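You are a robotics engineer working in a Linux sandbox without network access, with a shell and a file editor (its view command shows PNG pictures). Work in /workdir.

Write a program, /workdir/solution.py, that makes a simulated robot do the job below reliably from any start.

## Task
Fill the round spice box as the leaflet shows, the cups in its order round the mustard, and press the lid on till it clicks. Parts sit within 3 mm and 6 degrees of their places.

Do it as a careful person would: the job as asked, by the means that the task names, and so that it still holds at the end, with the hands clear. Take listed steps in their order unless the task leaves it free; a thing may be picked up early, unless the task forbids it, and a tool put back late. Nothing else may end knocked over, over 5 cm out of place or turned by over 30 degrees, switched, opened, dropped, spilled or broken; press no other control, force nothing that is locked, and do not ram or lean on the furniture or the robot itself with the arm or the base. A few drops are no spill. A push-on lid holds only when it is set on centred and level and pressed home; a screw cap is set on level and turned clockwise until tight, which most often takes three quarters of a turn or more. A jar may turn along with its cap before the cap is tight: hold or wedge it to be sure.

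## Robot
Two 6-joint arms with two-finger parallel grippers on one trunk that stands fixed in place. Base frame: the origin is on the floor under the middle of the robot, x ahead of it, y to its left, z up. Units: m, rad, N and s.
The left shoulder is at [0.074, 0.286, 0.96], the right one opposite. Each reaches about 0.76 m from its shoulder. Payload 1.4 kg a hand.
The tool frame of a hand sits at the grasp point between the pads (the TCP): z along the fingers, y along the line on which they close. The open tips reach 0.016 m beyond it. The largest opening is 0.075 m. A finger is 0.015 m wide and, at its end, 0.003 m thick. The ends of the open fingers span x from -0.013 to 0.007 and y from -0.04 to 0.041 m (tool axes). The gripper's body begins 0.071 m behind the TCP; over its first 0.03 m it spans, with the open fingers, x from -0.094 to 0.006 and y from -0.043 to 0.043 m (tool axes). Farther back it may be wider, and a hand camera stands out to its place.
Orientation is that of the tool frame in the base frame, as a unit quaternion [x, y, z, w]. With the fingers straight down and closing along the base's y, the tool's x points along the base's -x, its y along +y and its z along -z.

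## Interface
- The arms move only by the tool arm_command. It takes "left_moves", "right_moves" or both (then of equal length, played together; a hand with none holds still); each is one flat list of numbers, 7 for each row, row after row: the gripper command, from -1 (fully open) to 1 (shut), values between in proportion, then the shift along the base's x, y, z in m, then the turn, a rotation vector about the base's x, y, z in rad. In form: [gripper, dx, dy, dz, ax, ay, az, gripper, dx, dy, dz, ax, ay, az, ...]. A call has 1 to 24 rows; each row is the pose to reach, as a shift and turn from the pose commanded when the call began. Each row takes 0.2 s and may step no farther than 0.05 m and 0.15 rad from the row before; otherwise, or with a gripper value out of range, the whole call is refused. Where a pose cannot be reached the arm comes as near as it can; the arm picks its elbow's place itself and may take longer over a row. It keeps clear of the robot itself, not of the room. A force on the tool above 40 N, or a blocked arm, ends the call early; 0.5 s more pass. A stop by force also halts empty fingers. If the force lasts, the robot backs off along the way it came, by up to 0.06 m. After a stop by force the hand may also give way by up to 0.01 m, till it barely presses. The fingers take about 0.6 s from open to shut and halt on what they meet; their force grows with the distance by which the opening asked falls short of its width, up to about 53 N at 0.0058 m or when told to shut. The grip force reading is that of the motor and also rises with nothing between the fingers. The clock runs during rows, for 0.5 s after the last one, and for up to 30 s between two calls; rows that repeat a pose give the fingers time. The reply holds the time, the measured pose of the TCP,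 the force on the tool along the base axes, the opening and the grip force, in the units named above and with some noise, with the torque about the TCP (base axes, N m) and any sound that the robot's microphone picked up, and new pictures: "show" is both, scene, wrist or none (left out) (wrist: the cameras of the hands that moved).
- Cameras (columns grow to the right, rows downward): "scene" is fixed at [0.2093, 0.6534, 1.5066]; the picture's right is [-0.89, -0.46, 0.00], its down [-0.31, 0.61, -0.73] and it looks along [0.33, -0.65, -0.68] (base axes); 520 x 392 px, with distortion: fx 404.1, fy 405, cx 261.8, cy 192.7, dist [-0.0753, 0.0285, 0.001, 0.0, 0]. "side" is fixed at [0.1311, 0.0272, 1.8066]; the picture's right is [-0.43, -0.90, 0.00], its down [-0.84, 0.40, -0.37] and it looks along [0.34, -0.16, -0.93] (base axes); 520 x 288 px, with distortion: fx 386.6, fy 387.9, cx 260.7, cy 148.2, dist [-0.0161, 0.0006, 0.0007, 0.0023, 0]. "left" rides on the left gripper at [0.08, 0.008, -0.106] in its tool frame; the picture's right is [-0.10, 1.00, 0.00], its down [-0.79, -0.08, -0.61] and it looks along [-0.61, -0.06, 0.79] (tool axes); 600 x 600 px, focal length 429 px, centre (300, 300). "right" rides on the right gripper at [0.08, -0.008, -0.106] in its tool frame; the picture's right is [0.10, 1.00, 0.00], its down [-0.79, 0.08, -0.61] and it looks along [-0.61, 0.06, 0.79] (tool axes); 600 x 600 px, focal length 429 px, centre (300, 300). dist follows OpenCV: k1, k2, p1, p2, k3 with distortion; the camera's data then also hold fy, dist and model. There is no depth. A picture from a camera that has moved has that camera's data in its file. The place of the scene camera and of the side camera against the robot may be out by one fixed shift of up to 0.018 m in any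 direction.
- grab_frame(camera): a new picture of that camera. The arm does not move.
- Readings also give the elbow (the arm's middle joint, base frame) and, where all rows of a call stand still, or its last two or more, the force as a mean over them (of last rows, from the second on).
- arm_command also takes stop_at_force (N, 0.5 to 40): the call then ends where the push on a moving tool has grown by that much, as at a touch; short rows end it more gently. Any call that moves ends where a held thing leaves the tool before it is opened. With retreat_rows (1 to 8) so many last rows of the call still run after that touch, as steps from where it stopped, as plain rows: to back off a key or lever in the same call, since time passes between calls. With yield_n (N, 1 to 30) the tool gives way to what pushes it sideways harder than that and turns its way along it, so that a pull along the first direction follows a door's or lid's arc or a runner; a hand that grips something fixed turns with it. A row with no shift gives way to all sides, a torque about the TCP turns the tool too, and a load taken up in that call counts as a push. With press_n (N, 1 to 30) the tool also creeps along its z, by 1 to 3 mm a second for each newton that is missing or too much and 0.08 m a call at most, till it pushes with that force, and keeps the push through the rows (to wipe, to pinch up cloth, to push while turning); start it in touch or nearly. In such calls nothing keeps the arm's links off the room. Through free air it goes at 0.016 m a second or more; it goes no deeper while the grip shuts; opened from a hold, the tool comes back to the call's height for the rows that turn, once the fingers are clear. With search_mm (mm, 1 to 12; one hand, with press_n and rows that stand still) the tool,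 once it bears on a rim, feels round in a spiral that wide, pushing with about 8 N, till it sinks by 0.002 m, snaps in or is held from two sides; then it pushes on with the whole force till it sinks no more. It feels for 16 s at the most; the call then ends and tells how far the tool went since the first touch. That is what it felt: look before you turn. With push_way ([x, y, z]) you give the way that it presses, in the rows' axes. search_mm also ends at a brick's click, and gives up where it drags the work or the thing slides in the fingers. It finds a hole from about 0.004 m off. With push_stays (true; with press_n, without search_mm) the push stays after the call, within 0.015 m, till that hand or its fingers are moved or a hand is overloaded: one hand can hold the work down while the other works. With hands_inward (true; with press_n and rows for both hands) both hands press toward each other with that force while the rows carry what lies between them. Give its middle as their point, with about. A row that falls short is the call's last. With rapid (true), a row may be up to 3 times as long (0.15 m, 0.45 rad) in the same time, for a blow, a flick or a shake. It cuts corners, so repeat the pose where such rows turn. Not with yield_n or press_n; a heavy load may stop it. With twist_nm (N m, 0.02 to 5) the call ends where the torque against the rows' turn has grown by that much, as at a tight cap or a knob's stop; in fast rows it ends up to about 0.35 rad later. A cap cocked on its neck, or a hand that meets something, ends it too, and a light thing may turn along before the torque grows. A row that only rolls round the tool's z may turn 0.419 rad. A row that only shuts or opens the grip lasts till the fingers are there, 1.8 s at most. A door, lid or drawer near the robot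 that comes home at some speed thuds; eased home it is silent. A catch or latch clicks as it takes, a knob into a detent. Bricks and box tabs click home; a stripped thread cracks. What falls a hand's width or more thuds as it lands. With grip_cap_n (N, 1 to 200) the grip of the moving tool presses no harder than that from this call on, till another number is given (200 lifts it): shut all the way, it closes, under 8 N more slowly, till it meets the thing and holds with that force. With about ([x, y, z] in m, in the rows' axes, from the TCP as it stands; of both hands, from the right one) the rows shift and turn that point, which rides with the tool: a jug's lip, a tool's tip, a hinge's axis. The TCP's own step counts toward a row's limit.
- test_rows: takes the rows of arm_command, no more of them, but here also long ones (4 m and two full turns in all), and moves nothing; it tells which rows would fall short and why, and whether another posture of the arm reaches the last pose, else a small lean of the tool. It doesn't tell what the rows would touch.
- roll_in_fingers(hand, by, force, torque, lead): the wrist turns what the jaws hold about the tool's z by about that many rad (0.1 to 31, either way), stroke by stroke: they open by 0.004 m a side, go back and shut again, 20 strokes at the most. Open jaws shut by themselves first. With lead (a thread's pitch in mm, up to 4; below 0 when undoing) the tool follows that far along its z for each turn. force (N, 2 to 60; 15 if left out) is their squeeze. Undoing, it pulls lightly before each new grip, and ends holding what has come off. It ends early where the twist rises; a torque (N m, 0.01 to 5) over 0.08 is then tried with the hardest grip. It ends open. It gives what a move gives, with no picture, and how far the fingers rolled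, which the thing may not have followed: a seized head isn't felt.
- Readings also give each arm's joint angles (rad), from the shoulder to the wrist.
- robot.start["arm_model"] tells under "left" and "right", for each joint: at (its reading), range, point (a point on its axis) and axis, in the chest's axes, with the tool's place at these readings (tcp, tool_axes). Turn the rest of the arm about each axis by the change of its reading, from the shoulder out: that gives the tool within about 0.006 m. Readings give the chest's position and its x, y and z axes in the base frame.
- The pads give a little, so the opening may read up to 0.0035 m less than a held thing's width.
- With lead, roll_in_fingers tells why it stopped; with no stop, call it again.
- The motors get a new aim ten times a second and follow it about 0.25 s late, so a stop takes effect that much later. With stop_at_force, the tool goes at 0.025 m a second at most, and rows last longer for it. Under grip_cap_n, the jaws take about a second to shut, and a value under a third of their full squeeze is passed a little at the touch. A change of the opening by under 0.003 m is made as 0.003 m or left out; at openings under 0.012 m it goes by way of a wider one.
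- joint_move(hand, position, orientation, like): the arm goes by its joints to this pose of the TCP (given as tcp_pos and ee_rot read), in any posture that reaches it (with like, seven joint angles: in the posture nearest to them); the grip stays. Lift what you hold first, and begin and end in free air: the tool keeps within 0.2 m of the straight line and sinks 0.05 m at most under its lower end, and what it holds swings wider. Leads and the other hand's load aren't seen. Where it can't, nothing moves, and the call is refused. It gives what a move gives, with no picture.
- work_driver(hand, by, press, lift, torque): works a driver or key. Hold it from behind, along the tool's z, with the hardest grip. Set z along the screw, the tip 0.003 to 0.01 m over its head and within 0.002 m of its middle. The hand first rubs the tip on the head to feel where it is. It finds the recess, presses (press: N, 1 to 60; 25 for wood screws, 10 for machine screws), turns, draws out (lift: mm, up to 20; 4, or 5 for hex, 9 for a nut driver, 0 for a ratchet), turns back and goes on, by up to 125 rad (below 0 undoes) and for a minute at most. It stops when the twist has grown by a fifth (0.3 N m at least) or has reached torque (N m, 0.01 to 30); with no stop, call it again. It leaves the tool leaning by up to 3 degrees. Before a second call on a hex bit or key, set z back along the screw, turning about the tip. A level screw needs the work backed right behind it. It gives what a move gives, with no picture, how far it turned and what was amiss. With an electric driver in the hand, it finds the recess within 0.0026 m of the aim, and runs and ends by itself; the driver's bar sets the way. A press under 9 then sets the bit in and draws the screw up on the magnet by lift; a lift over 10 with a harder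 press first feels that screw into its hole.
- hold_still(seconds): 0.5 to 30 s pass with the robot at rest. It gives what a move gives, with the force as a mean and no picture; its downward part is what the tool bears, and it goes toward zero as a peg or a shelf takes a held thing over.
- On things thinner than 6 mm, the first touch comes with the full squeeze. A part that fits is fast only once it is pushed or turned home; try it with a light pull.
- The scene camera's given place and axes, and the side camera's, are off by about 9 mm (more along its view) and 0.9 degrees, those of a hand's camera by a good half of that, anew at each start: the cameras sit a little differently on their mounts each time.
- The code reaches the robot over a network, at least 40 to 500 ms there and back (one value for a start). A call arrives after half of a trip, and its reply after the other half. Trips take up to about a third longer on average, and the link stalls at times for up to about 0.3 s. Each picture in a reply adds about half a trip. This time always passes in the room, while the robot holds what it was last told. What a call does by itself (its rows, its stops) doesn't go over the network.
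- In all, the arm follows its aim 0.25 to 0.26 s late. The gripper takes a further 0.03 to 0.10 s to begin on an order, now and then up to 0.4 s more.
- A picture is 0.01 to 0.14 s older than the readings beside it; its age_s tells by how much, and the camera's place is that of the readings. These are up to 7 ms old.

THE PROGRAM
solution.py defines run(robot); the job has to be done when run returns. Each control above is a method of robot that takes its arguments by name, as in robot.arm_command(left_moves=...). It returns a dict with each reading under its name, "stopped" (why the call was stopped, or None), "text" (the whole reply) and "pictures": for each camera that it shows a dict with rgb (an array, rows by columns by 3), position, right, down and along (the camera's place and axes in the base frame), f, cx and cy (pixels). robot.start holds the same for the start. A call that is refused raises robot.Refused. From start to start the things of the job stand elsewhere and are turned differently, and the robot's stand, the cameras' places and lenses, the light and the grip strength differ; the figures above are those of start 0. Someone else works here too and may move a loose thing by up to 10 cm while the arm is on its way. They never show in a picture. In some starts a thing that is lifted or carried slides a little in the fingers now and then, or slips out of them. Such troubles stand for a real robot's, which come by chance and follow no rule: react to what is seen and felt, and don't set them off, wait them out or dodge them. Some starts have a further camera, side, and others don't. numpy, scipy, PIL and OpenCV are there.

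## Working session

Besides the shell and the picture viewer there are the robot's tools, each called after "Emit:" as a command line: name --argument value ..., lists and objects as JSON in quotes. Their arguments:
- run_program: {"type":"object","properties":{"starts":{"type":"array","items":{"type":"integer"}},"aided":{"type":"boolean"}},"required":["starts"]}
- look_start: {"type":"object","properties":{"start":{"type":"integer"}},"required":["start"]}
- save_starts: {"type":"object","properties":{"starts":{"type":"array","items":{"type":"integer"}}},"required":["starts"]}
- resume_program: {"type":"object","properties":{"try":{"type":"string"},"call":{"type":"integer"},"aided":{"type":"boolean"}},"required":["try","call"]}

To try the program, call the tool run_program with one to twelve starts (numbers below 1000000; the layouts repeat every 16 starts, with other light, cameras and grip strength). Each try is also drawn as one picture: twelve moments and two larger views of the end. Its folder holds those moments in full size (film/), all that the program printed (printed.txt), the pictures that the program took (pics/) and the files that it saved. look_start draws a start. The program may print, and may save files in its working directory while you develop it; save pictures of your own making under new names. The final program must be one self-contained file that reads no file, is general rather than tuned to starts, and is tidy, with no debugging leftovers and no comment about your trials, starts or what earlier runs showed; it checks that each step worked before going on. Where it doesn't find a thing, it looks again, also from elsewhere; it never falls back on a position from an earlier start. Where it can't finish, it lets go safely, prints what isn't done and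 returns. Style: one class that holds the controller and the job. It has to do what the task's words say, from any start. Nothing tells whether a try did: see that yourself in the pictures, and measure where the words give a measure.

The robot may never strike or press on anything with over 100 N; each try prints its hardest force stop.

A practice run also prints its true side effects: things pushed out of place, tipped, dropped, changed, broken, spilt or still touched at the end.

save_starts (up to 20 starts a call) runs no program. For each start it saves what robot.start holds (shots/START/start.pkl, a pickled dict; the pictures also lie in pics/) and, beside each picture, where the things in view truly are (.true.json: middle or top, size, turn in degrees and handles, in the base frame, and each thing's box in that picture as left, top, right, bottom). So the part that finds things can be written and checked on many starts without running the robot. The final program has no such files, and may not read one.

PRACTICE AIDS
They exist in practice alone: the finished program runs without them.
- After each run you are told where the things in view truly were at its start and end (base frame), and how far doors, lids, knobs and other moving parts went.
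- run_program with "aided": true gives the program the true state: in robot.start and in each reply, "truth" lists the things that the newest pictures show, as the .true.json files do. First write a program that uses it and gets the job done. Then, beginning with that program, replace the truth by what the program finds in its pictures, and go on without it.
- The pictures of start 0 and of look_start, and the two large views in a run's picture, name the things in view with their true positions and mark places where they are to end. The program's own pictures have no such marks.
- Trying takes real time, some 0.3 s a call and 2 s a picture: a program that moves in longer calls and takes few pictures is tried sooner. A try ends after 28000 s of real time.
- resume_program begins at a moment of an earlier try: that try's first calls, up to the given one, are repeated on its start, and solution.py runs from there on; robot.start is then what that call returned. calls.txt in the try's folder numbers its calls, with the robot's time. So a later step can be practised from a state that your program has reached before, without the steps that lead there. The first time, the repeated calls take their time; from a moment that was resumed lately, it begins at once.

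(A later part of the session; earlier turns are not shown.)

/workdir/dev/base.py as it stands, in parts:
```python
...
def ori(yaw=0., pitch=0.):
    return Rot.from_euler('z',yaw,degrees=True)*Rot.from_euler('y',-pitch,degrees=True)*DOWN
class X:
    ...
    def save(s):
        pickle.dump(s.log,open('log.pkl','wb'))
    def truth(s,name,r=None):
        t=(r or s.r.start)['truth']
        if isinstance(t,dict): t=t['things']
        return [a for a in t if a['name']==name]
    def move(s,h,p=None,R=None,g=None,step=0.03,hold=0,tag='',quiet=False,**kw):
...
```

```bash
cd /workdir; ls runs/003_start0 runs/003_start0/pics; cat runs/003_start0/calls.txt; python3 -c "
import pickle
L=pickle.load(open('runs/003_start0/log.pkl','rb'))
for i in (3,5,7,9): 
    print(i,L[i][1]['text']); print(L[i][1].keys()); print()
"
```

```text
runs/003_start0:
calls.txt
film
film.png
log.pkl
pics
printed.txt
solution.py

runs/003_start0/pics:
000_left.json
000_left.png
000_right.json
000_right.png
000_scene.json
000_scene.png
000_side.json
000_side.png
001_left.json
001_left.png
002_left.json
002_left.png
003_left.json
003_left.png
005_right.json
005_right.png
006_right.json
006_right.png
009_right.json
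009_right.png
010_right.json
010_right.png
011_right.json
011_right.png
011_scene.json
011_scene.png
012_right.json
012_right.png
013_side.json
013_side.png
1 2.5 s arm_command
2 4.2 s arm_command
3 6.0 s arm_command
4 9.0 s arm_command
5 10.8 s arm_command
6 12.4 s arm_command
7 14.8 s arm_command
8 16.8 s arm_command
9 18.8 s arm_command
10 21.0 s arm_command
11 21.5 s grab_frame
3 time: 6.0
left_tcp_pos: [0.5305, 0.2687, 0.8485]
left_ee_rot: [-0.001, 1.0, 0.01, -0.009]
left_contact_force: [-2.2, 0.6, 0.8]
left_wrist_torque: [0.0, 0.01, 0.0]
left_opening: 0.075
left_gripper_force: 0.1
left_joint angles: [0.066, 1.285, 0.0, 0.312, 1.562, 1.588, 0.068]
left_elbow: [0.3329, 0.2821, 1.0339]
left hand out of reach, approached as far as the arm can: row 4 (row 4: joint 4 at its end (1 is at the shoulder); short by 0.01 m and 0.0 rad)
right_tcp_pos: [0.2245, -0.507, 0.9933]
right_ee_rot: [0.001, 1.0, -0.01, -0.001]
right_contact_force: [0.4, -1.1, -0.4]
right_wrist_torque: [0.01, -0.01, 0.0]
right_opening: 0.075
right_gripper_force: 0.0
right_joint angles: [-0.773, 0.072, 0.0, 1.7, 1.36, 1.587, -0.771]
right_elbow: [0.0882, -0.3267, 1.2231]
left joints allow a turn about the tool's z of: [2.094, -1.92]
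chest position: [0.0, -0.0001, 0.9601]
chest axes: [[1.0, 0.0, 0.0], [0.0, 1.0, 0.0], [0.0, 0.0, 1.0]]
dict_keys(['stopped', 'text', 'time', 'left_tcp_pos', 'left_ee_rot', 'left_contact_force', 'left_wrist_torque', 'left_opening', 'left_gripper_force', 'left_joint angles', 'left_elbow', 'left hand out of reach, approached as far as the arm can', 'right_tcp_pos', 'right_ee_rot', 'right_contact_force', 'right_wrist_torque', 'right_opening', 'right_gripper_force', 'right_joint angles', 'right_elbow', "left joints allow a turn about the tool's z of", 'chest position', 'chest axes', 'truth', 'pictures', 'cmd'])

5 time: 10.8
left_tcp_pos: [0.5369, 0.2674, 0.8534]
left_ee_rot: [-0.001, 1.0, 0.005, 0.009]
left_contact_force: [1.1, -0.4, 0.9]
left_wrist_torque: [0.01, 0.0, 0.01]
left_opening: 0.075
left_gripper_force: 0.1
left_joint angles: [0.066, 1.26, 0.0, 0.337, 1.529, 1.583, 0.068]
left_elbow: [0.3309, 0.2819, 1.0408]
right_tcp_pos: [0.5145, -0.3586, 0.8985]
right_ee_rot: [0.0, 1.0, -0.001, 0.008]
right_contact_force: [-5.0, 1.0, -1.8]
right_wrist_torque: [0.02, -0.04, -0.01]
right_opening: 0.075
right_gripper_force: 0.0
right_joint angles: [-0.117, 1.066, 0.0, 0.536, 1.522, 1.571, -0.117]
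right_elbow: [0.3102, -0.3291, 1.087]
right hand out of reach, approached as far as the arm can: row 4 (row 4: joint 4 at its end (1 is at the shoulder); short by 0.03 m and 0.0 rad)
right joints allow a turn about the tool's z of: [2.269, -1.92]
chest position: [0.0, -0.0001, 0.9601]
chest axes: [[1.0, 0.0, 0.0], [0.0, 1.0, 0.0], [0.0, 0.0, 1.0]]
dict_keys(['stopped', 'text', 'time', 'left_tcp_pos', 'left_ee_rot', 'left_contact_force', 'left_wrist_torque', 'left_opening', 'left_gripper_force', 'left_joint angles', 'left_elbow', 'right_tcp_pos', 'right_ee_rot', 'right_contact_force', 'right_wrist_torque', 'right_opening', 'right_gripper_force', 'right_joint angles', 'right_elbow', 'right hand out of reach, approached as far as the arm can', "right joints allow a turn about the tool's z of", 'chest position', 'chest axes', 'truth', 'pictures', 'cmd'])

7 time: 14.8
left_tcp_pos: [0.5368, 0.2676, 0.8533]
left_ee_rot: [-0.001, 1.0, 0.005, 0.008]
left_contact_force: [1.0, -1.0, 1.5]
left_wrist_torque: [0.04, -0.03, 0.01]
left_opening: 0.075
left_gripper_force: 0.0
left_joint angles: [0.066, 1.26, 0.0, 0.337, 1.529, 1.581, 0.068]
left_elbow: [0.3309, 0.2819, 1.0408]
right_tcp_pos: [0.4833, -0.1575, 0.9248]
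right_ee_rot: [-0.002, 1.0, 0.007, 0.01]
right_contact_force: [-3.4, -1.3, -0.4]
right_wrist_torque: [0.07, -0.04, 0.04]
right_opening: 0.075
right_gripper_force: 0.0
right_joint angles: [0.293, 0.969, 0.0, 0.618, 1.534, 1.564, 0.291]
right_elbow: [0.287, -0.231, 1.11]
right hand out of reach, approached as far as the arm can: row 8 (row 8: joint 4 at its end (1 is at the shoulder); short by 0.029 m and 0.0 rad)
right joints allow a turn about the tool's z of: [1.745, -2.443]
chest position: [0.0, -0.0001, 0.9601]
chest axes: [[1.0, 0.0, 0.0], [0.0, 1.0, 0.0], [0.0, 0.0, 1.0]]
dict_keys(['stopped', 'text', 'time', 'left_tcp_pos', 'left_ee_rot', 'left_contact_force', 'left_wrist_torque', 'left_opening', 'left_gripper_force', 'left_joint angles', 'left_elbow', 'right_tcp_pos', 'right_ee_rot', 'right_contact_force', 'right_wrist_torque', 'right_opening', 'right_gripper_force', 'right_joint angles', 'right_elbow', 'right hand out of reach, approached as far as the arm can', "right joints allow a turn about the tool's z of", 'chest position', 'chest axes', 'truth', 'pictures', 'cmd'])

9 time: 18.8
left_tcp_pos: [0.5366, 0.2675, 0.8531]
left_ee_rot: [-0.001, 1.0, 0.005, 0.008]
left_contact_force: [0.7, -0.6, 1.0]
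left_wrist_torque: [0.07, -0.01, 0.01]
left_opening: 0.075
left_gripper_force: 0.1
left_joint angles: [0.066, 1.26, 0.0, 0.337, 1.529, 1.581, 0.068]
left_elbow: [0.3309, 0.2819, 1.0408]
right_tcp_pos: [0.5538, -0.2168, 1.092]
right_ee_rot: [0.002, 0.951, -0.001, 0.309]
right_contact_force: [0.2, 0.2, -0.4]
right_wrist_torque: [-0.01, -0.05, -0.04]
right_opening: 0.075
right_gripper_force: 0.1
right_joint angles: [0.192, 0.803, 0.0, 0.274, 1.449, 1.686, 0.159]
right_elbow: [0.2661, -0.2601, 1.1442]
right hand out of reach, approached as far as the arm can: row 5 (row 5: the arm can't take that pose from this posture; short by 0.025 m and 0.0 rad)
right joints allow a turn about the tool's z of: [0.175, -0.524]
chest position: [0.0, -0.0001, 0.9601]
chest axes: [[1.0, 0.0, 0.0], [0.0, 1.0, 0.0], [0.0, 0.0, 1.0]]
dict_keys(['stopped', 'text', 'time', 'left_tcp_pos', 'left_ee_rot', 'left_contact_force', 'left_wrist_torque', 'left_opening', 'left_gripper_force', 'left_joint angles', 'left_elbow', 'right_tcp_pos', 'right_ee_rot', 'right_contact_force', 'right_wrist_torque', 'right_opening', 'right_gripper_force', 'right_joint angles', 'right_elbow', 'right hand out of reach, approached as far as the arm can', "right joints allow a turn about the tool's z of", 'chest position', 'chest axes', 'truth', 'pictures', 'cmd'])
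```

```bash
cd /workdir; cat > dev/mont.py <<'E'
import sys,cv2,numpy as np
def mont(ims,out,cols=3):
    h=max(i.shape[0] for i in ims); w=max(i.shape[1] for i in ims)
    ims=[cv2.copyMakeBorder(i,0,h-i.shape[0],0,w-i.shape[1],0) for i in ims]
    while len(ims)%cols: ims.append(np.zeros_like(ims[0]))
    cv2.imwrite(out,np.vstack([np.hstack(ims[i:i+cols]) for i in range(0,len(ims),cols)]))
if __name__=='__main__':
    cols=int(sys.argv[1]); mont([cv2.imread(f) for f in sys.argv[2:]],'/workdir/tmp/a.png',cols)
E
cd runs/003_start0/pics; python3 /workdir/dev/mont.py 3 001_left.png 002_left.png 003_left.png 005_right.png 006_right.png 012_right.png
```

```text
(no output)
```

View /workdir/tmp/a.png

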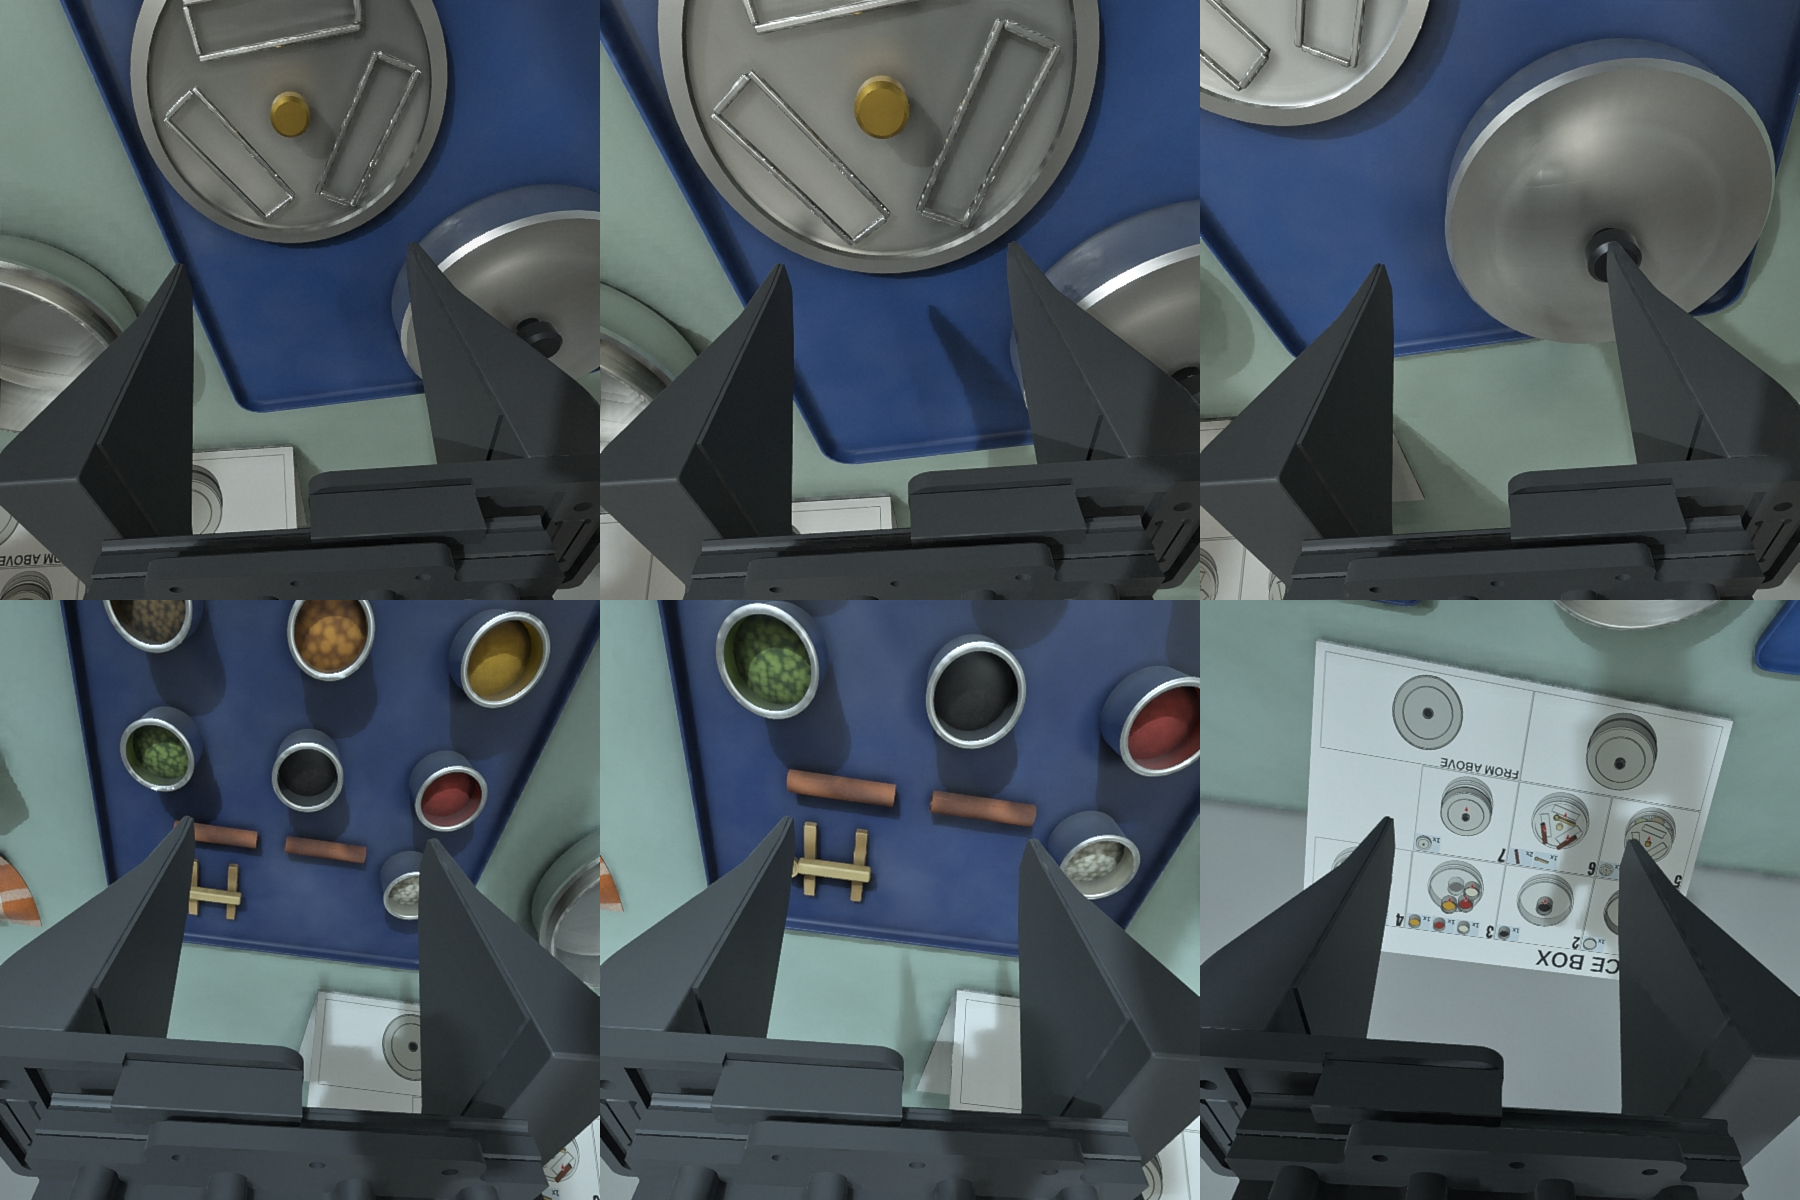

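```bash
cd /workdir; cat > dev/kin.py <<'E'
import numpy as np
from scipy.spatial.transform import Rotation as Rot
class Kin:
    def __init__(s,m,chest):
        s.at=np.array(m['at']); s.rng=np.array(m['range']); s.pt=np.array(m['point'])+chest
        s.ax=np.array(m['axis']); s.tcp=np.array(m['tcp'])+chest; s.R0=np.array(m['tool_axes']).T
        s.R0=Rot.from_matrix(s.R0).as_matrix()
        pt,ax=s.pt,s.ax
        W=pt[6]+ax[6]*((pt[5]-pt[6])@ax[6])
        s.w=s.R0.T@(W-s.tcp)
        s.l1=np.linalg.norm(pt[3]-pt[1]); s.l2=np.linalg.norm(pt[4]-pt[3]); s.l3=np.linalg.norm(W-pt[4])
        s.r0=np.linalg.norm((pt[1]-pt[0])[:2]); s.z0=pt[1][2]
        s.sign=np.ones(7); s.off=np.zeros(7)
        a0=s.angles(s.tcp,s.R0)[0]
        for j in (0,1,3,4,5,6):
            q=s.at.copy(); q[j]+=0.05
            s.sign[j]=np.sign(s.angles(*s.fk(q))[0][j]-a0[j])
        s.off=s.at-s.sign*a0
    def fk(s,q):
        p=s.tcp.copy(); R=s.R0.copy()
        for j in range(6,-1,-1):
            T=Rot.from_rotvec(s.ax[j]*(q[j]-s.at[j])).as_matrix()
            p=s.pt[j]+T@(p-s.pt[j]); R=T@R
        return p,R
    def angles(s,p,R):
        W=p+R@s.w; d=W-s.pt[0]; a1=np.arctan2(d[1],d[0])
        e=np.array([np.cos(a1),np.sin(a1),0]); n=np.array([-e[1],e[0],0]); z=R[:,2]
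        a4=np.arctan2(z@e,z[2])%(2*np.pi); a5=np.arcsin(np.clip(z@n,-1,1))
        r=d@e-s.r0-s.l3*np.sin(a4); h=W[2]-s.z0-s.l3*np.cos(a4); L=np.hypot(r,h)
        a3=np.arccos(np.clip((L*L-s.l1**2-s.l2**2)/(2*s.l1*s.l2),-1,1))
        a2=np.arctan2(r,h)-np.arctan2(s.l2*np.sin(a3),s.l1+s.l2*np.cos(a3))
        x0=np.cross(n,z); a6=np.arctan2(np.cross(x0,R[:,0])@z,x0@R[:,0])
        return np.array([a1,a2,0,a3,a4-a2-a3,a5,a6]), s.l1+s.l2-L
    def ik(s,p,R):
        a,slack=s.angles(np.asarray(p,float),R)
        return s.off+s.sign*a, slack
    def ok(s,p,R,slack=0.006,m=0.04):
        q,sl=s.ik(p,R); J=[0,1,3,4,5,6]
        return sl>slack and (q[J]>s.rng[J,0]+m).all() and (q[J]<s.rng[J,1]-m).all()
E
cat > tmp/k.py <<'E'
import sys; sys.path.insert(0,'dev')
from kin import *; from base import *
np.set_printoptions(precision=4,suppress=True,linewidth=150)
L=pickle.load(open('runs/003_start0/log.pkl','rb'))
st=L[0][1]
K={h:Kin(st['arm_model'][h],np.array(st['chest position'])) for h in('left','right')}
for h in K:
    k=K[h]; print(k.w,k.l1,k.l2,k.l3,k.r0,k.sign,k.off)
    for t,r in L[:11:2]:
        q=r[h+'_joint angles']; p,R=k.fk(q); Rm=Rot.from_quat(r[h+'_ee_rot']).as_matrix()
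        print((p-r[h+'_tcp_pos'])*1000,k.ik(r[h+'_tcp_pos'],Rm)[0]-q)
k=K['right']
print('max reach by tilt & z')
for t in (0,10,15,20,25,30,35,40,45,50):
    print(t,[round(max([0]+[r for r in np.arange(0.3,0.8,0.002) if k.ok([0.06+r,-0.3,z],ori(0,t).as_matrix())]),3).__float__() for z in (0.75,0.78,0.81,0.84,0.87,0.9)])
E
python3 tmp/k.py
```

```text
[-0.044   0.     -0.1662] 0.26402782050382495 0.25219427035521647 0.07401095942543073 0.020017242567346796 [-1.  1.  1.  1.  1.  1. -1.] [ 0.     -0.0001  0.      0.2402 -0.2399  1.5708 -0.    ]
[-0.0548 -0.2816  0.2114] [-0.0012 -0.0015  0.      0.003  -0.0023 -0.0015 -0.0023]
[-0.344   0.0523  0.2868] [ 0.0001  0.0001  0.      0.0007 -0.0024 -0.0002 -0.002 ]
[ 0.1432 -0.1677  0.5191] [-0.0005  0.0047  0.     -0.0073  0.0041 -0.0007 -0.0007]
[-0.2315  0.043   0.0541] [-0.0003 -0.0037  0.      0.0073 -0.0052 -0.001  -0.0004]
[-0.0534 -0.3888  0.2562] [-0.0005  0.0046  0.     -0.0082  0.0041  0.0008 -0.0006]
[-0.0279 -0.264   0.3438] [-0.0003  0.003   0.     -0.0046  0.0021  0.0007 -0.0004]
[-0.044   0.     -0.1663] 0.2639711158441391 0.25223102505441314 0.07395427095371529 0.020012246250733588 [ 1.  1.  1.  1.  1. -1.  1.] [ 0.0001 -0.      0.      0.2401 -0.2402  1.5708  0.0001]
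[-0.7211 -0.1405 -0.1224] [ 0.002  -0.0015  0.      0.0007 -0.0023 -0.0005 -0.0001]
[-0.6211 -0.0405 -0.1224] [ 0.0013 -0.0012  0.      0.0004 -0.0023 -0.0005  0.0012]
[-0.1412 -0.1696  0.4998] [ 0.0004 -0.0002  0.      0.0022 -0.0025 -0.0005 -0.0016]
[-0.1459 -0.5547  0.0566] [ 0.0009 -0.0021  0.      0.0038 -0.0032 -0.0009  0.0009]
[-0.0187 -0.0044  0.3109] [-0.0003  0.0007  0.     -0.0002  0.0005 -0.0004  0.0017]
[-0.1705 -0.2935  0.2991] [ 0.0001  0.0018  0.     -0.002   0.0005 -0.001  -0.0005]
max reach by tilt & z
0 [0.484, 0.482, 0.478, 0.47, 0.462, 0.448]
10 [0.526, 0.524, 0.518, 0.512, 0.504, 0.494]
15 [0.548, 0.544, 0.54, 0.534, 0.526, 0.514]
20 [0.57, 0.566, 0.562, 0.556, 0.548, 0.536]
25 [0.59, 0.588, 0.584, 0.578, 0.57, 0.56]
30 [0.61, 0.608, 0.604, 0.6, 0.592, 0.582]
35 [0.63, 0.63, 0.626, 0.62, 0.614, 0.604]
40 [0.65, 0.648, 0.646, 0.642, 0.636, 0.626]
45 [0.668, 0.668, 0.666, 0.662, 0.656, 0.648]
50 [0.684, 0.684, 0.684, 0.68, 0.676, 0.668]
```

```bash
cd /workdir; cat > dev/e2.py <<'E'
def run(robot):
    x=X(robot); st=robot.start
    K={h:Kin(st['arm_model'][h],np.array(st['chest position'])) for h in('left','right')}
    def go(h,p,t0=0,dy=0,**kw):
        k=K[h]; yaw=np.degrees(np.arctan2(p[1]-k.pt[0][1],p[0]-0.06))+dy
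        for t in range(t0,90):
            if k.ok(p,ori(yaw,t).as_matrix(),0.01): return x.move(h,p,ori(yaw,t),**kw)
        print('no reach',p)
    try:
        b=x.truth('round spice box')[0]['centre']
        p=x.truth('inner plate')[0]['centre']; l=x.truth('spice box lid')[0]['centre']
        sp=x.truth('little spice spoon')[0]['centre']
        go('left',[0.4,0.25,0.95])
        go('left',[l[0]+0.02,l[1],0.85],show='wrist',tag='lid')
        go('left',[l[0]-0.05,l[1],0.85],45,show='wrist',tag='lid')
        go('left',[0.4,0.3,0.95])
        go('right',[0.45,sp[1],0.92],10)
        go('right',[sp[0]+0.03,sp[1],0.82],show='wrist',tag='spoon')
        go('right',[sp[0]+0.015,sp[1],0.79],show='wrist',tag='spoon')
        go('right',[sp[0]-0.05,sp[1],0.88],25)
        go('right',[b[0]+0.04,b[1],0.88],25,show='wrist',tag='box')
        go('right',[b[0]+0.03,b[1],0.83],25,show='wrist',tag='box')
        go('right',[0.6,b[1],0.95],50)
        for y in (-0.05,-0.12,-0.2,-0.26):
            go('right',[0.72,y,0.97],show='wrist',tag='leaf')
            go('right',[0.73,y,0.90],show='wrist',tag='leaf')
    finally: x.save()
E
cat dev/base.py dev/kin.py dev/e2.py > solution.py
```

```text
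(no output)
```

Emit:
run_program --starts '[8]' --aided true

```text
start 8: the program ran to its end; ended at 31 s after 19 calls; force stops 0; side effects: none; picture: runs/004_start8/film.png
truly, at the start (base frame, m): round spice box middle [0.548, -0.099, 0.764], turned -86.0 degrees; mustard cup middle [0.495, -0.366, 0.762], turned -90.0 degrees; turmeric cup middle [0.409, -0.267, 0.762], turned -90.0 degrees; chilli powder cup middle [0.494, -0.266, 0.762], turned -90.0 degrees; urad dal cup middle [0.579, -0.266, 0.762], turned -90.0 degrees; cumin cup middle [0.41, -0.467, 0.762], turned -90.0 degrees; fennel cup middle [0.495, -0.466, 0.762], turned -90.0 degrees; chana dal cup middle [0.41, -0.367, 0.762], turned -90.0 degrees; inner plate middle [0.441, 0.109, 0.755], turned -86.0 degrees; cinnamon stick middle [0.565, -0.341, 0.751], turned -90.0 degrees; cinnamon stick middle [0.565, -0.431, 0.751], turned -90.0 degrees; little spice spoon middle [0.625, -0.441, 0.754], turned -90.0 degrees; spice box lid middle [0.585, 0.252, 0.773], turned -86.0 degrees; blue tray middle [0.516, 0.183, 0.747], turned -86.0 degrees; navy tray middle [0.52, -0.366, 0.747], turned -90.0 degrees; dishcloth middle [0.556, -0.697, 0.759], its own corners [[0.514, -0.674, 0.741], [0.511, -0.753, 0.747], [0.653, -0.744, 0.742], [0.7, -0.622, 0.741]], 27% lying open
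truly, at the end (base frame, m): round spice box middle [0.548, -0.099, 0.764], turned -86.0 degrees; mustard cup middle [0.495, -0.366, 0.762], turned -90.0 degrees; turmeric cup middle [0.409, -0.267, 0.762], turned -90.0 degrees; chilli powder cup middle [0.494, -0.266, 0.762], turned -90.0 degrees; urad dal cup middle [0.579, -0.266, 0.762], turned -90.0 degrees; cumin cup middle [0.41, -0.467, 0.762], turned -90.0 degrees; fennel cup middle [0.495, -0.466, 0.762], turned -90.0 degrees; chana dal cup middle [0.41, -0.367, 0.762], turned -90.0 degrees; inner plate middle [0.441, 0.109, 0.755], turned -86.0 degrees; cinnamon stick middle [0.565, -0.341, 0.751], turned -90.0 degrees; cinnamon stick middle [0.565, -0.431, 0.751], turned -90.0 degrees; little spice spoon middle [0.625, -0.441, 0.754], turned -90.0 degrees; spice box lid middle [0.585, 0.252, 0.773], turned -86.0 degrees; spice box leaflet middle [0.819, -0.126, 0.873], turned -88.0 degrees; blue tray middle [0.516, 0.183, 0.747], turned -86.0 degrees; navy tray middle [0.52, -0.366, 0.747], turned -90.0 degrees
1  left t 2.4 cmd [0.4  0.25 0.95] err [1.  0.3 0.2] [ 0.1 -0.6  0. ] F [-2.0, -0.7, 0.4] op 0.075 0.1 None
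2 lid left t 4.7 cmd [0.605 0.252 0.85 ] err [-0.2 -0.8  2.1] [ 0.2 -0.4 -0.2] F [8.9, -1.2, 1.1] op 0.075 0.1 None
3 lid left t 6.1 cmd [0.535 0.252 0.85 ] err [ 0.1  0.7 -2.9] [0.  0.1 0.1] F [3.9, -0.5, -1.1] op 0.075 0.1 None
4  left t 8.1 cmd [0.4  0.3  0.95] err [-0.8 -1.1  0.2] [-0.1 -0.3 -0.3] F [-5.1, -0.3, -1.8] op 0.075 0.1 None
5  right t 10.5 cmd [ 0.45  -0.441  0.92 ] err [-2.5  0.7  0.8] [0.4 0.2 0.3] F [-5.1, 1.5, -2.0] op 0.075 0.0 None
6 spoon right t 12.7 cmd [ 0.655 -0.441  0.82 ] err [-7.7  0.6 -6.3] [ 0.4  2.1 -0.2] F [-6.1, 1.2, 0.0] op 0.075 0.0 None
7 spoon right t 13.7 cmd [ 0.64  -0.441  0.79 ] err [2.3 0.1 3.7] [-0.1 -0.3  0. ] F [-4.1, 1.6, 1.4] op 0.075 0.1 None
8  right t 15.1 cmd [ 0.575 -0.441  0.88 ] err [-0.8  0.9 -8.9] [0.1 0.4 0. ] F [-1.8, 0.8, -0.8] op 0.075 0.0 None
9 box right t 18.1 cmd [ 0.588 -0.099  0.88 ] err [-3.2 -0.5 -3.3] [-0.2  0.9  0.3] F [-3.5, -2.5, -0.7] op 0.075 0.1 None
10 box right t 19.1 cmd [ 0.578 -0.099  0.83 ] err [-1.  -1.5  4.2] [ 0.2 -0.4  0.1] F [-3.3, -1.1, -0.6] op 0.075 0.1 None
11  right t 20.7 cmd [ 0.6   -0.099  0.95 ] err [-0.8  1.5 -3.6] [-0.1  0.2  0.2] F [1.8, 2.0, -0.3] op 0.075 0.0 None
12 leaf right t 22.3 cmd [ 0.72 -0.05  0.97] err [-2.6 -1.  -6.2] [-0.3  1.3 -0.1] F [-4.1, -0.4, 0.2] op 0.075 0.0 None
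13 leaf right t 23.5 cmd [ 0.73 -0.05  0.9 ] err [0.2 1.3 2.5] [-0.  -0.1  0. ] F [-5.9, -2.0, -0.1] op 0.075 0.1 None
14 leaf right t 24.9 cmd [ 0.72 -0.12  0.97] err [ 0.   0.6 -4.6] [-0.1  0.1 -0.1] F [9.4, 2.1, 1.0] op 0.075 0.1 None
15 leaf right t 26.1 cmd [ 0.73 -0.12  0.9 ] err [ 0.7  1.9 10.6] [-0.  -0.6  0.1] F [-0.1, 0.6, 0.7] op 0.075 0.1 None
16 leaf right t 27.5 cmd [ 0.72 -0.2   0.97] err [ 1.9  0.7 -2.4] [ 0. -0.  0.] F [4.1, 0.7, -0.6] op 0.075 0.1 None
17 leaf right t 28.7 cmd [ 0.73 -0.2   0.9 ] err [-0.6  0.5  3.3] [-0.   0.1  0.1] F [2.5, -0.7, 1.5] op 0.075 0.0 None
18 leaf right t 30.1 cmd [ 0.72 -0.26  0.97] err [-0.8  2.5 -1.8] [-0.2  0.2  0.1] F [9.5, 1.2, 2.3] op 0.075 0.1 None
19 leaf right t 31.4 cmd [ 0.73 -0.26  0.9 ] err [-0.8  2.4  1.8] [-0.  -0.2  0.3] F [-10.8, -0.4, -0.8] op 0.075 0.0 None
```

```bash
cd /workdir; cat > dev/sh.py <<'E'
import sys,pickle,glob,cv2,numpy as np
sys.path.insert(0,'/workdir/dev')
from mont import mont
def load(n): return pickle.load(open(glob.glob(f'/workdir/runs/{int(n):03d}_*/log.pkl')[0],'rb'))
if __name__=='__main__':
    L=load(sys.argv[1]); ims=[]
    for i in sys.argv[3:]:
        for c,p in L[int(i)][1]['pictures'].items():
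            im=p['rgb'][:,:,::-1].copy(); cv2.putText(im,f'{i} {L[int(i)][0]}',(5,im.shape[0]-10),0,0.6,(0,255,255),1); ims.append(im)
    mont(ims,'/workdir/tmp/a.png',int(sys.argv[2]))
E
python3 dev/sh.py 4 3 2 3 6 7 9 10
cat > tmp/l.py <<'E'
import sys; sys.path.insert(0,'dev')
from sh import *
L=load(4)
ims=[cv2.resize(cv2.rotate(L[i][1]['pictures']['right']['rgb'][:480,:,::-1],cv2.ROTATE_180),None,fx=1.5,fy=1.5,interpolation=cv2.INTER_CUBIC) for i in (13,15,16,17)]
mont(ims,'tmp/b.png',2)
E
python3 tmp/l.py
```

```text
(no output)
```

View /workdir/tmp/a.png

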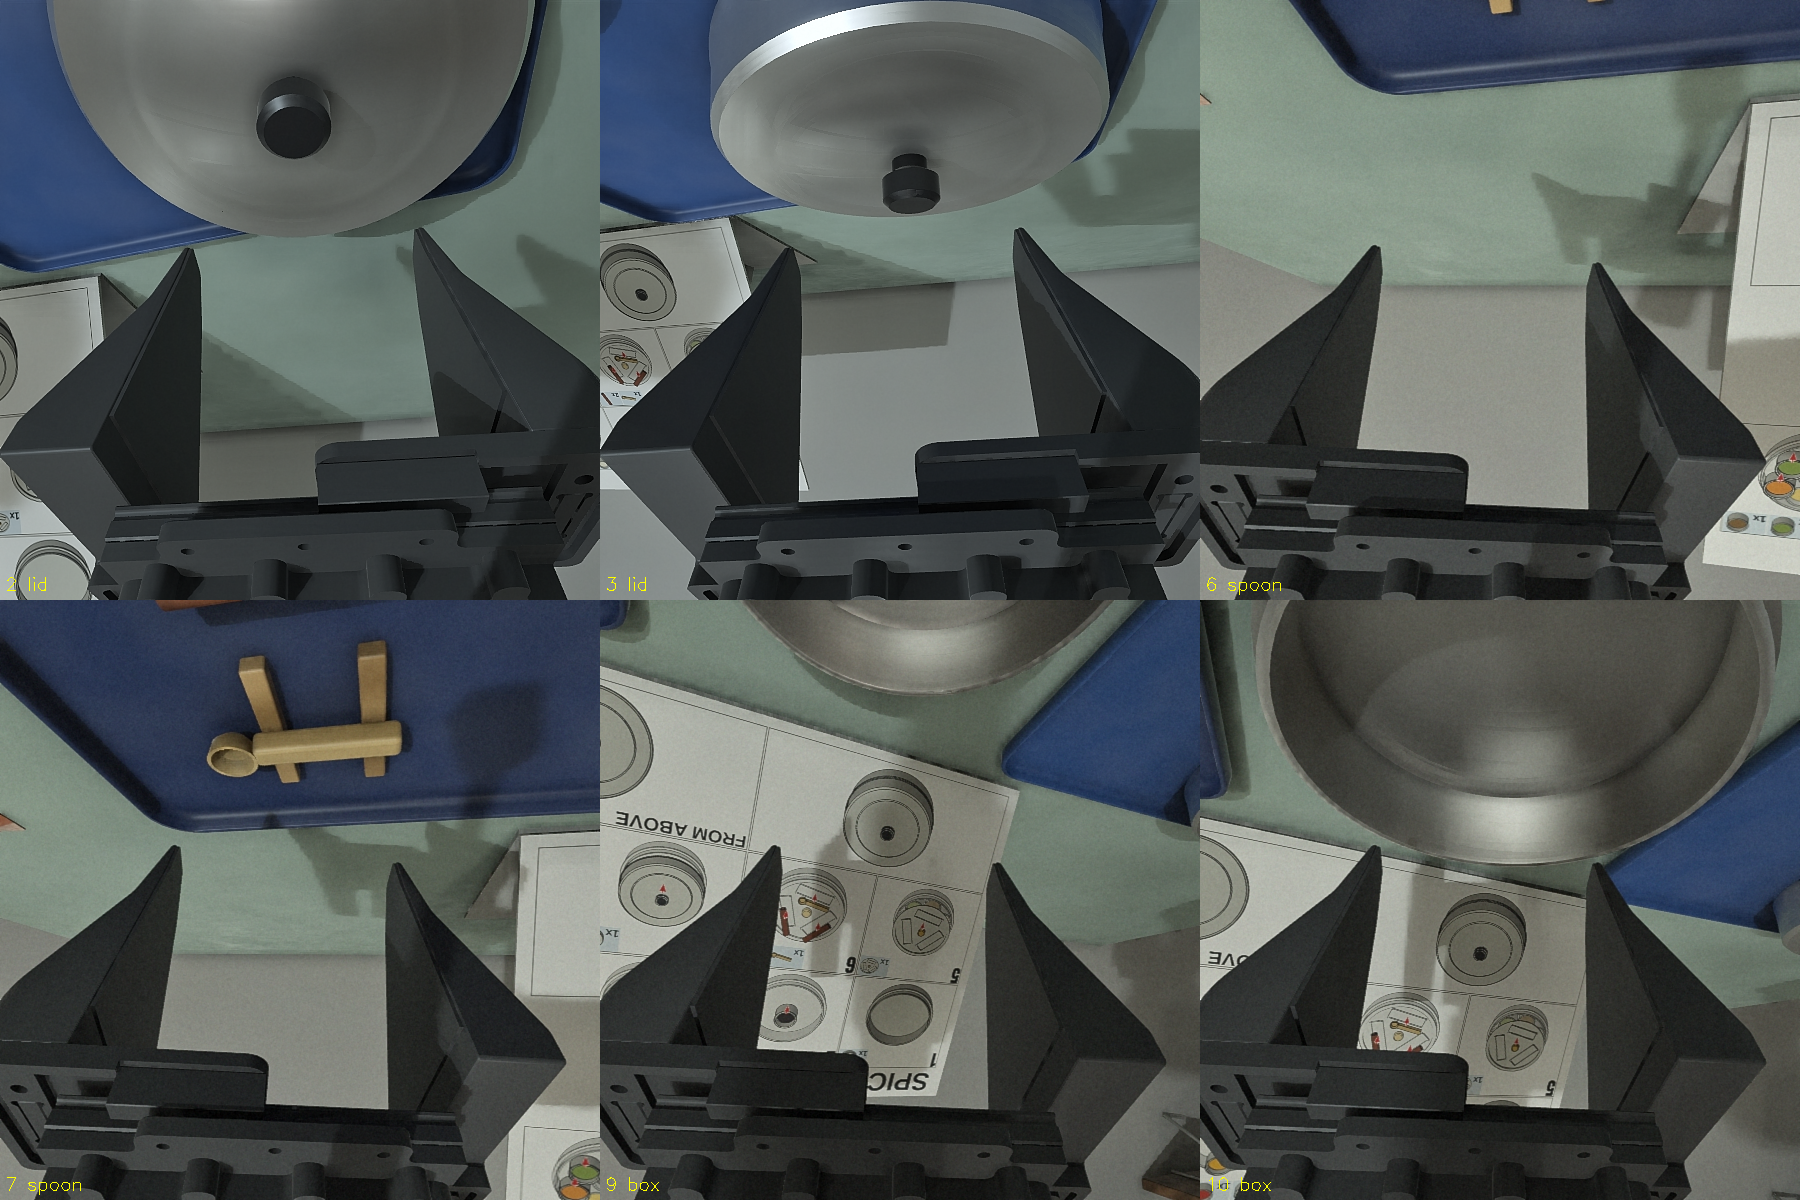

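View /workdir/tmp/b.png

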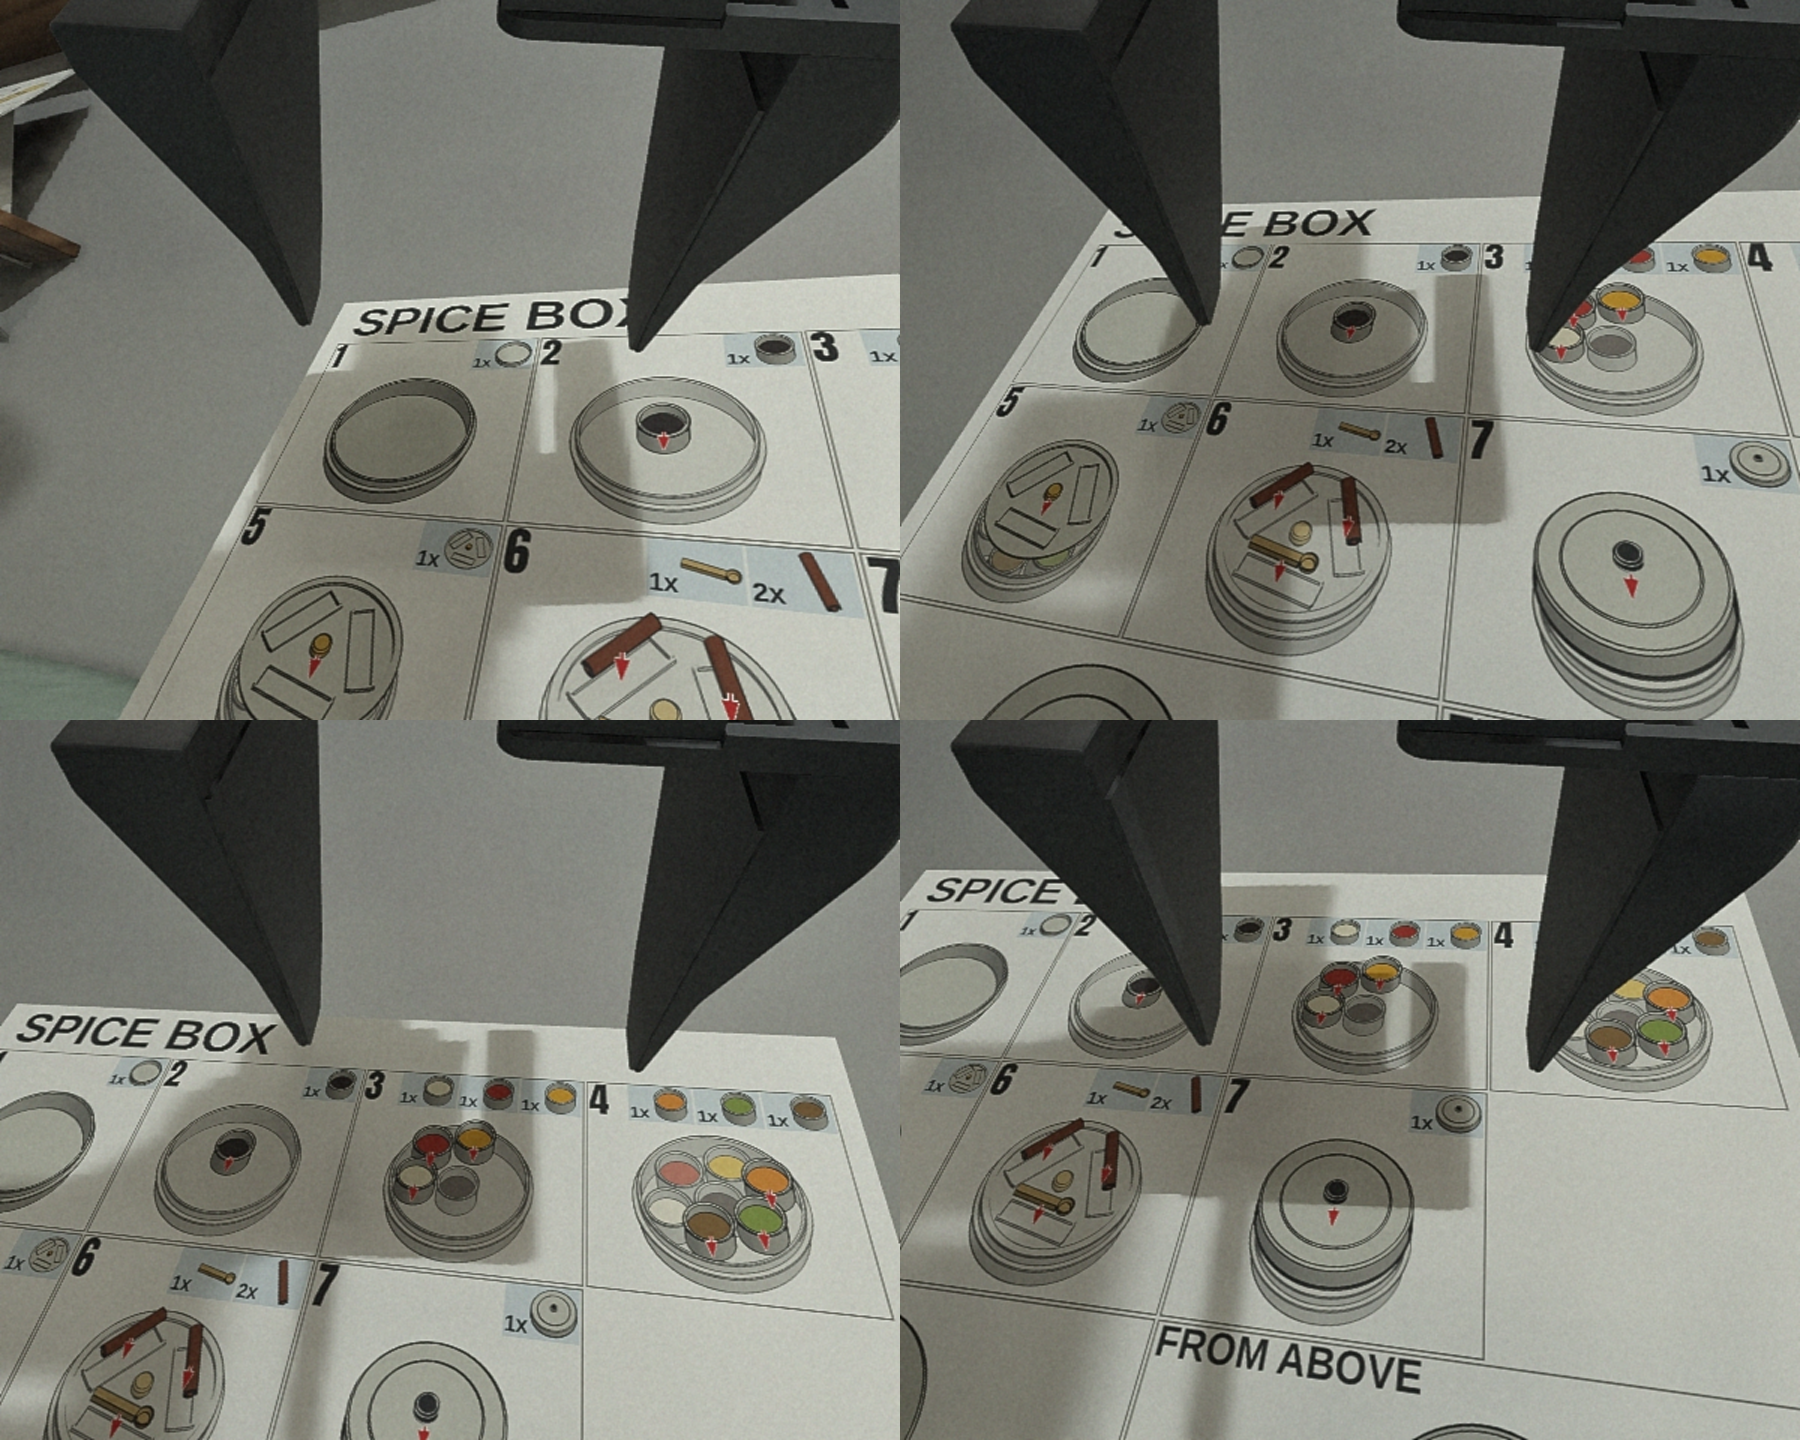

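```bash
cd /workdir
cat > dev/e3.py <<'E'
def run(robot):
    x=X(robot); st=robot.start
    K={h:Kin(st['arm_model'][h],np.array(st['chest position'])) for h in('left','right')}
    rng=np.random.default_rng(1)
    try:
        m=np.array(x.truth('mustard cup')[0]['centre'])
        x.move('left',[0.3,0.3,0.97])
        n=0
        for yaw in (0,-30,-60,-90,-45,0,30,60,90,45,0):
            for rep in range(2):
                for tr in range(1000):
                    R=Rot.from_euler('x',rng.uniform(-8,8),degrees=True)*ori(yaw,rng.uniform(-20,25))
                    d=R.apply([-0.35,0,0.94]); c=m+[-0.03,0,0]-d*rng.uniform(0.24,0.32); p=c-R.apply([0.08,0,-0.106])
                    if p[2]>0.83 and K['right'].ok(p,R.as_matrix(),0.015,0.1): break
                else: continue
                x.move('right',p,R,hold=2,show='wrist',tag='cal',quiet=True)
        p=np.array([0.47,m[1]+0.1,0.84]); R=ori(20,15)
        x.move('right',p,R,tag='go')
        for i in range(3): x.move('right',hold=1,tag='wait')
        for ax in range(3):
            for sg in (1,1,1,1,-1,-1,-1,-1):
                p=p+np.eye(3)[ax]*sg*0.001
                x.move('right',p,hold=1,tag='step',show='wrist')
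    finally: x.save()
E
cat dev/base.py dev/kin.py dev/e3.py > solution.py
```

```text
(no output)
```

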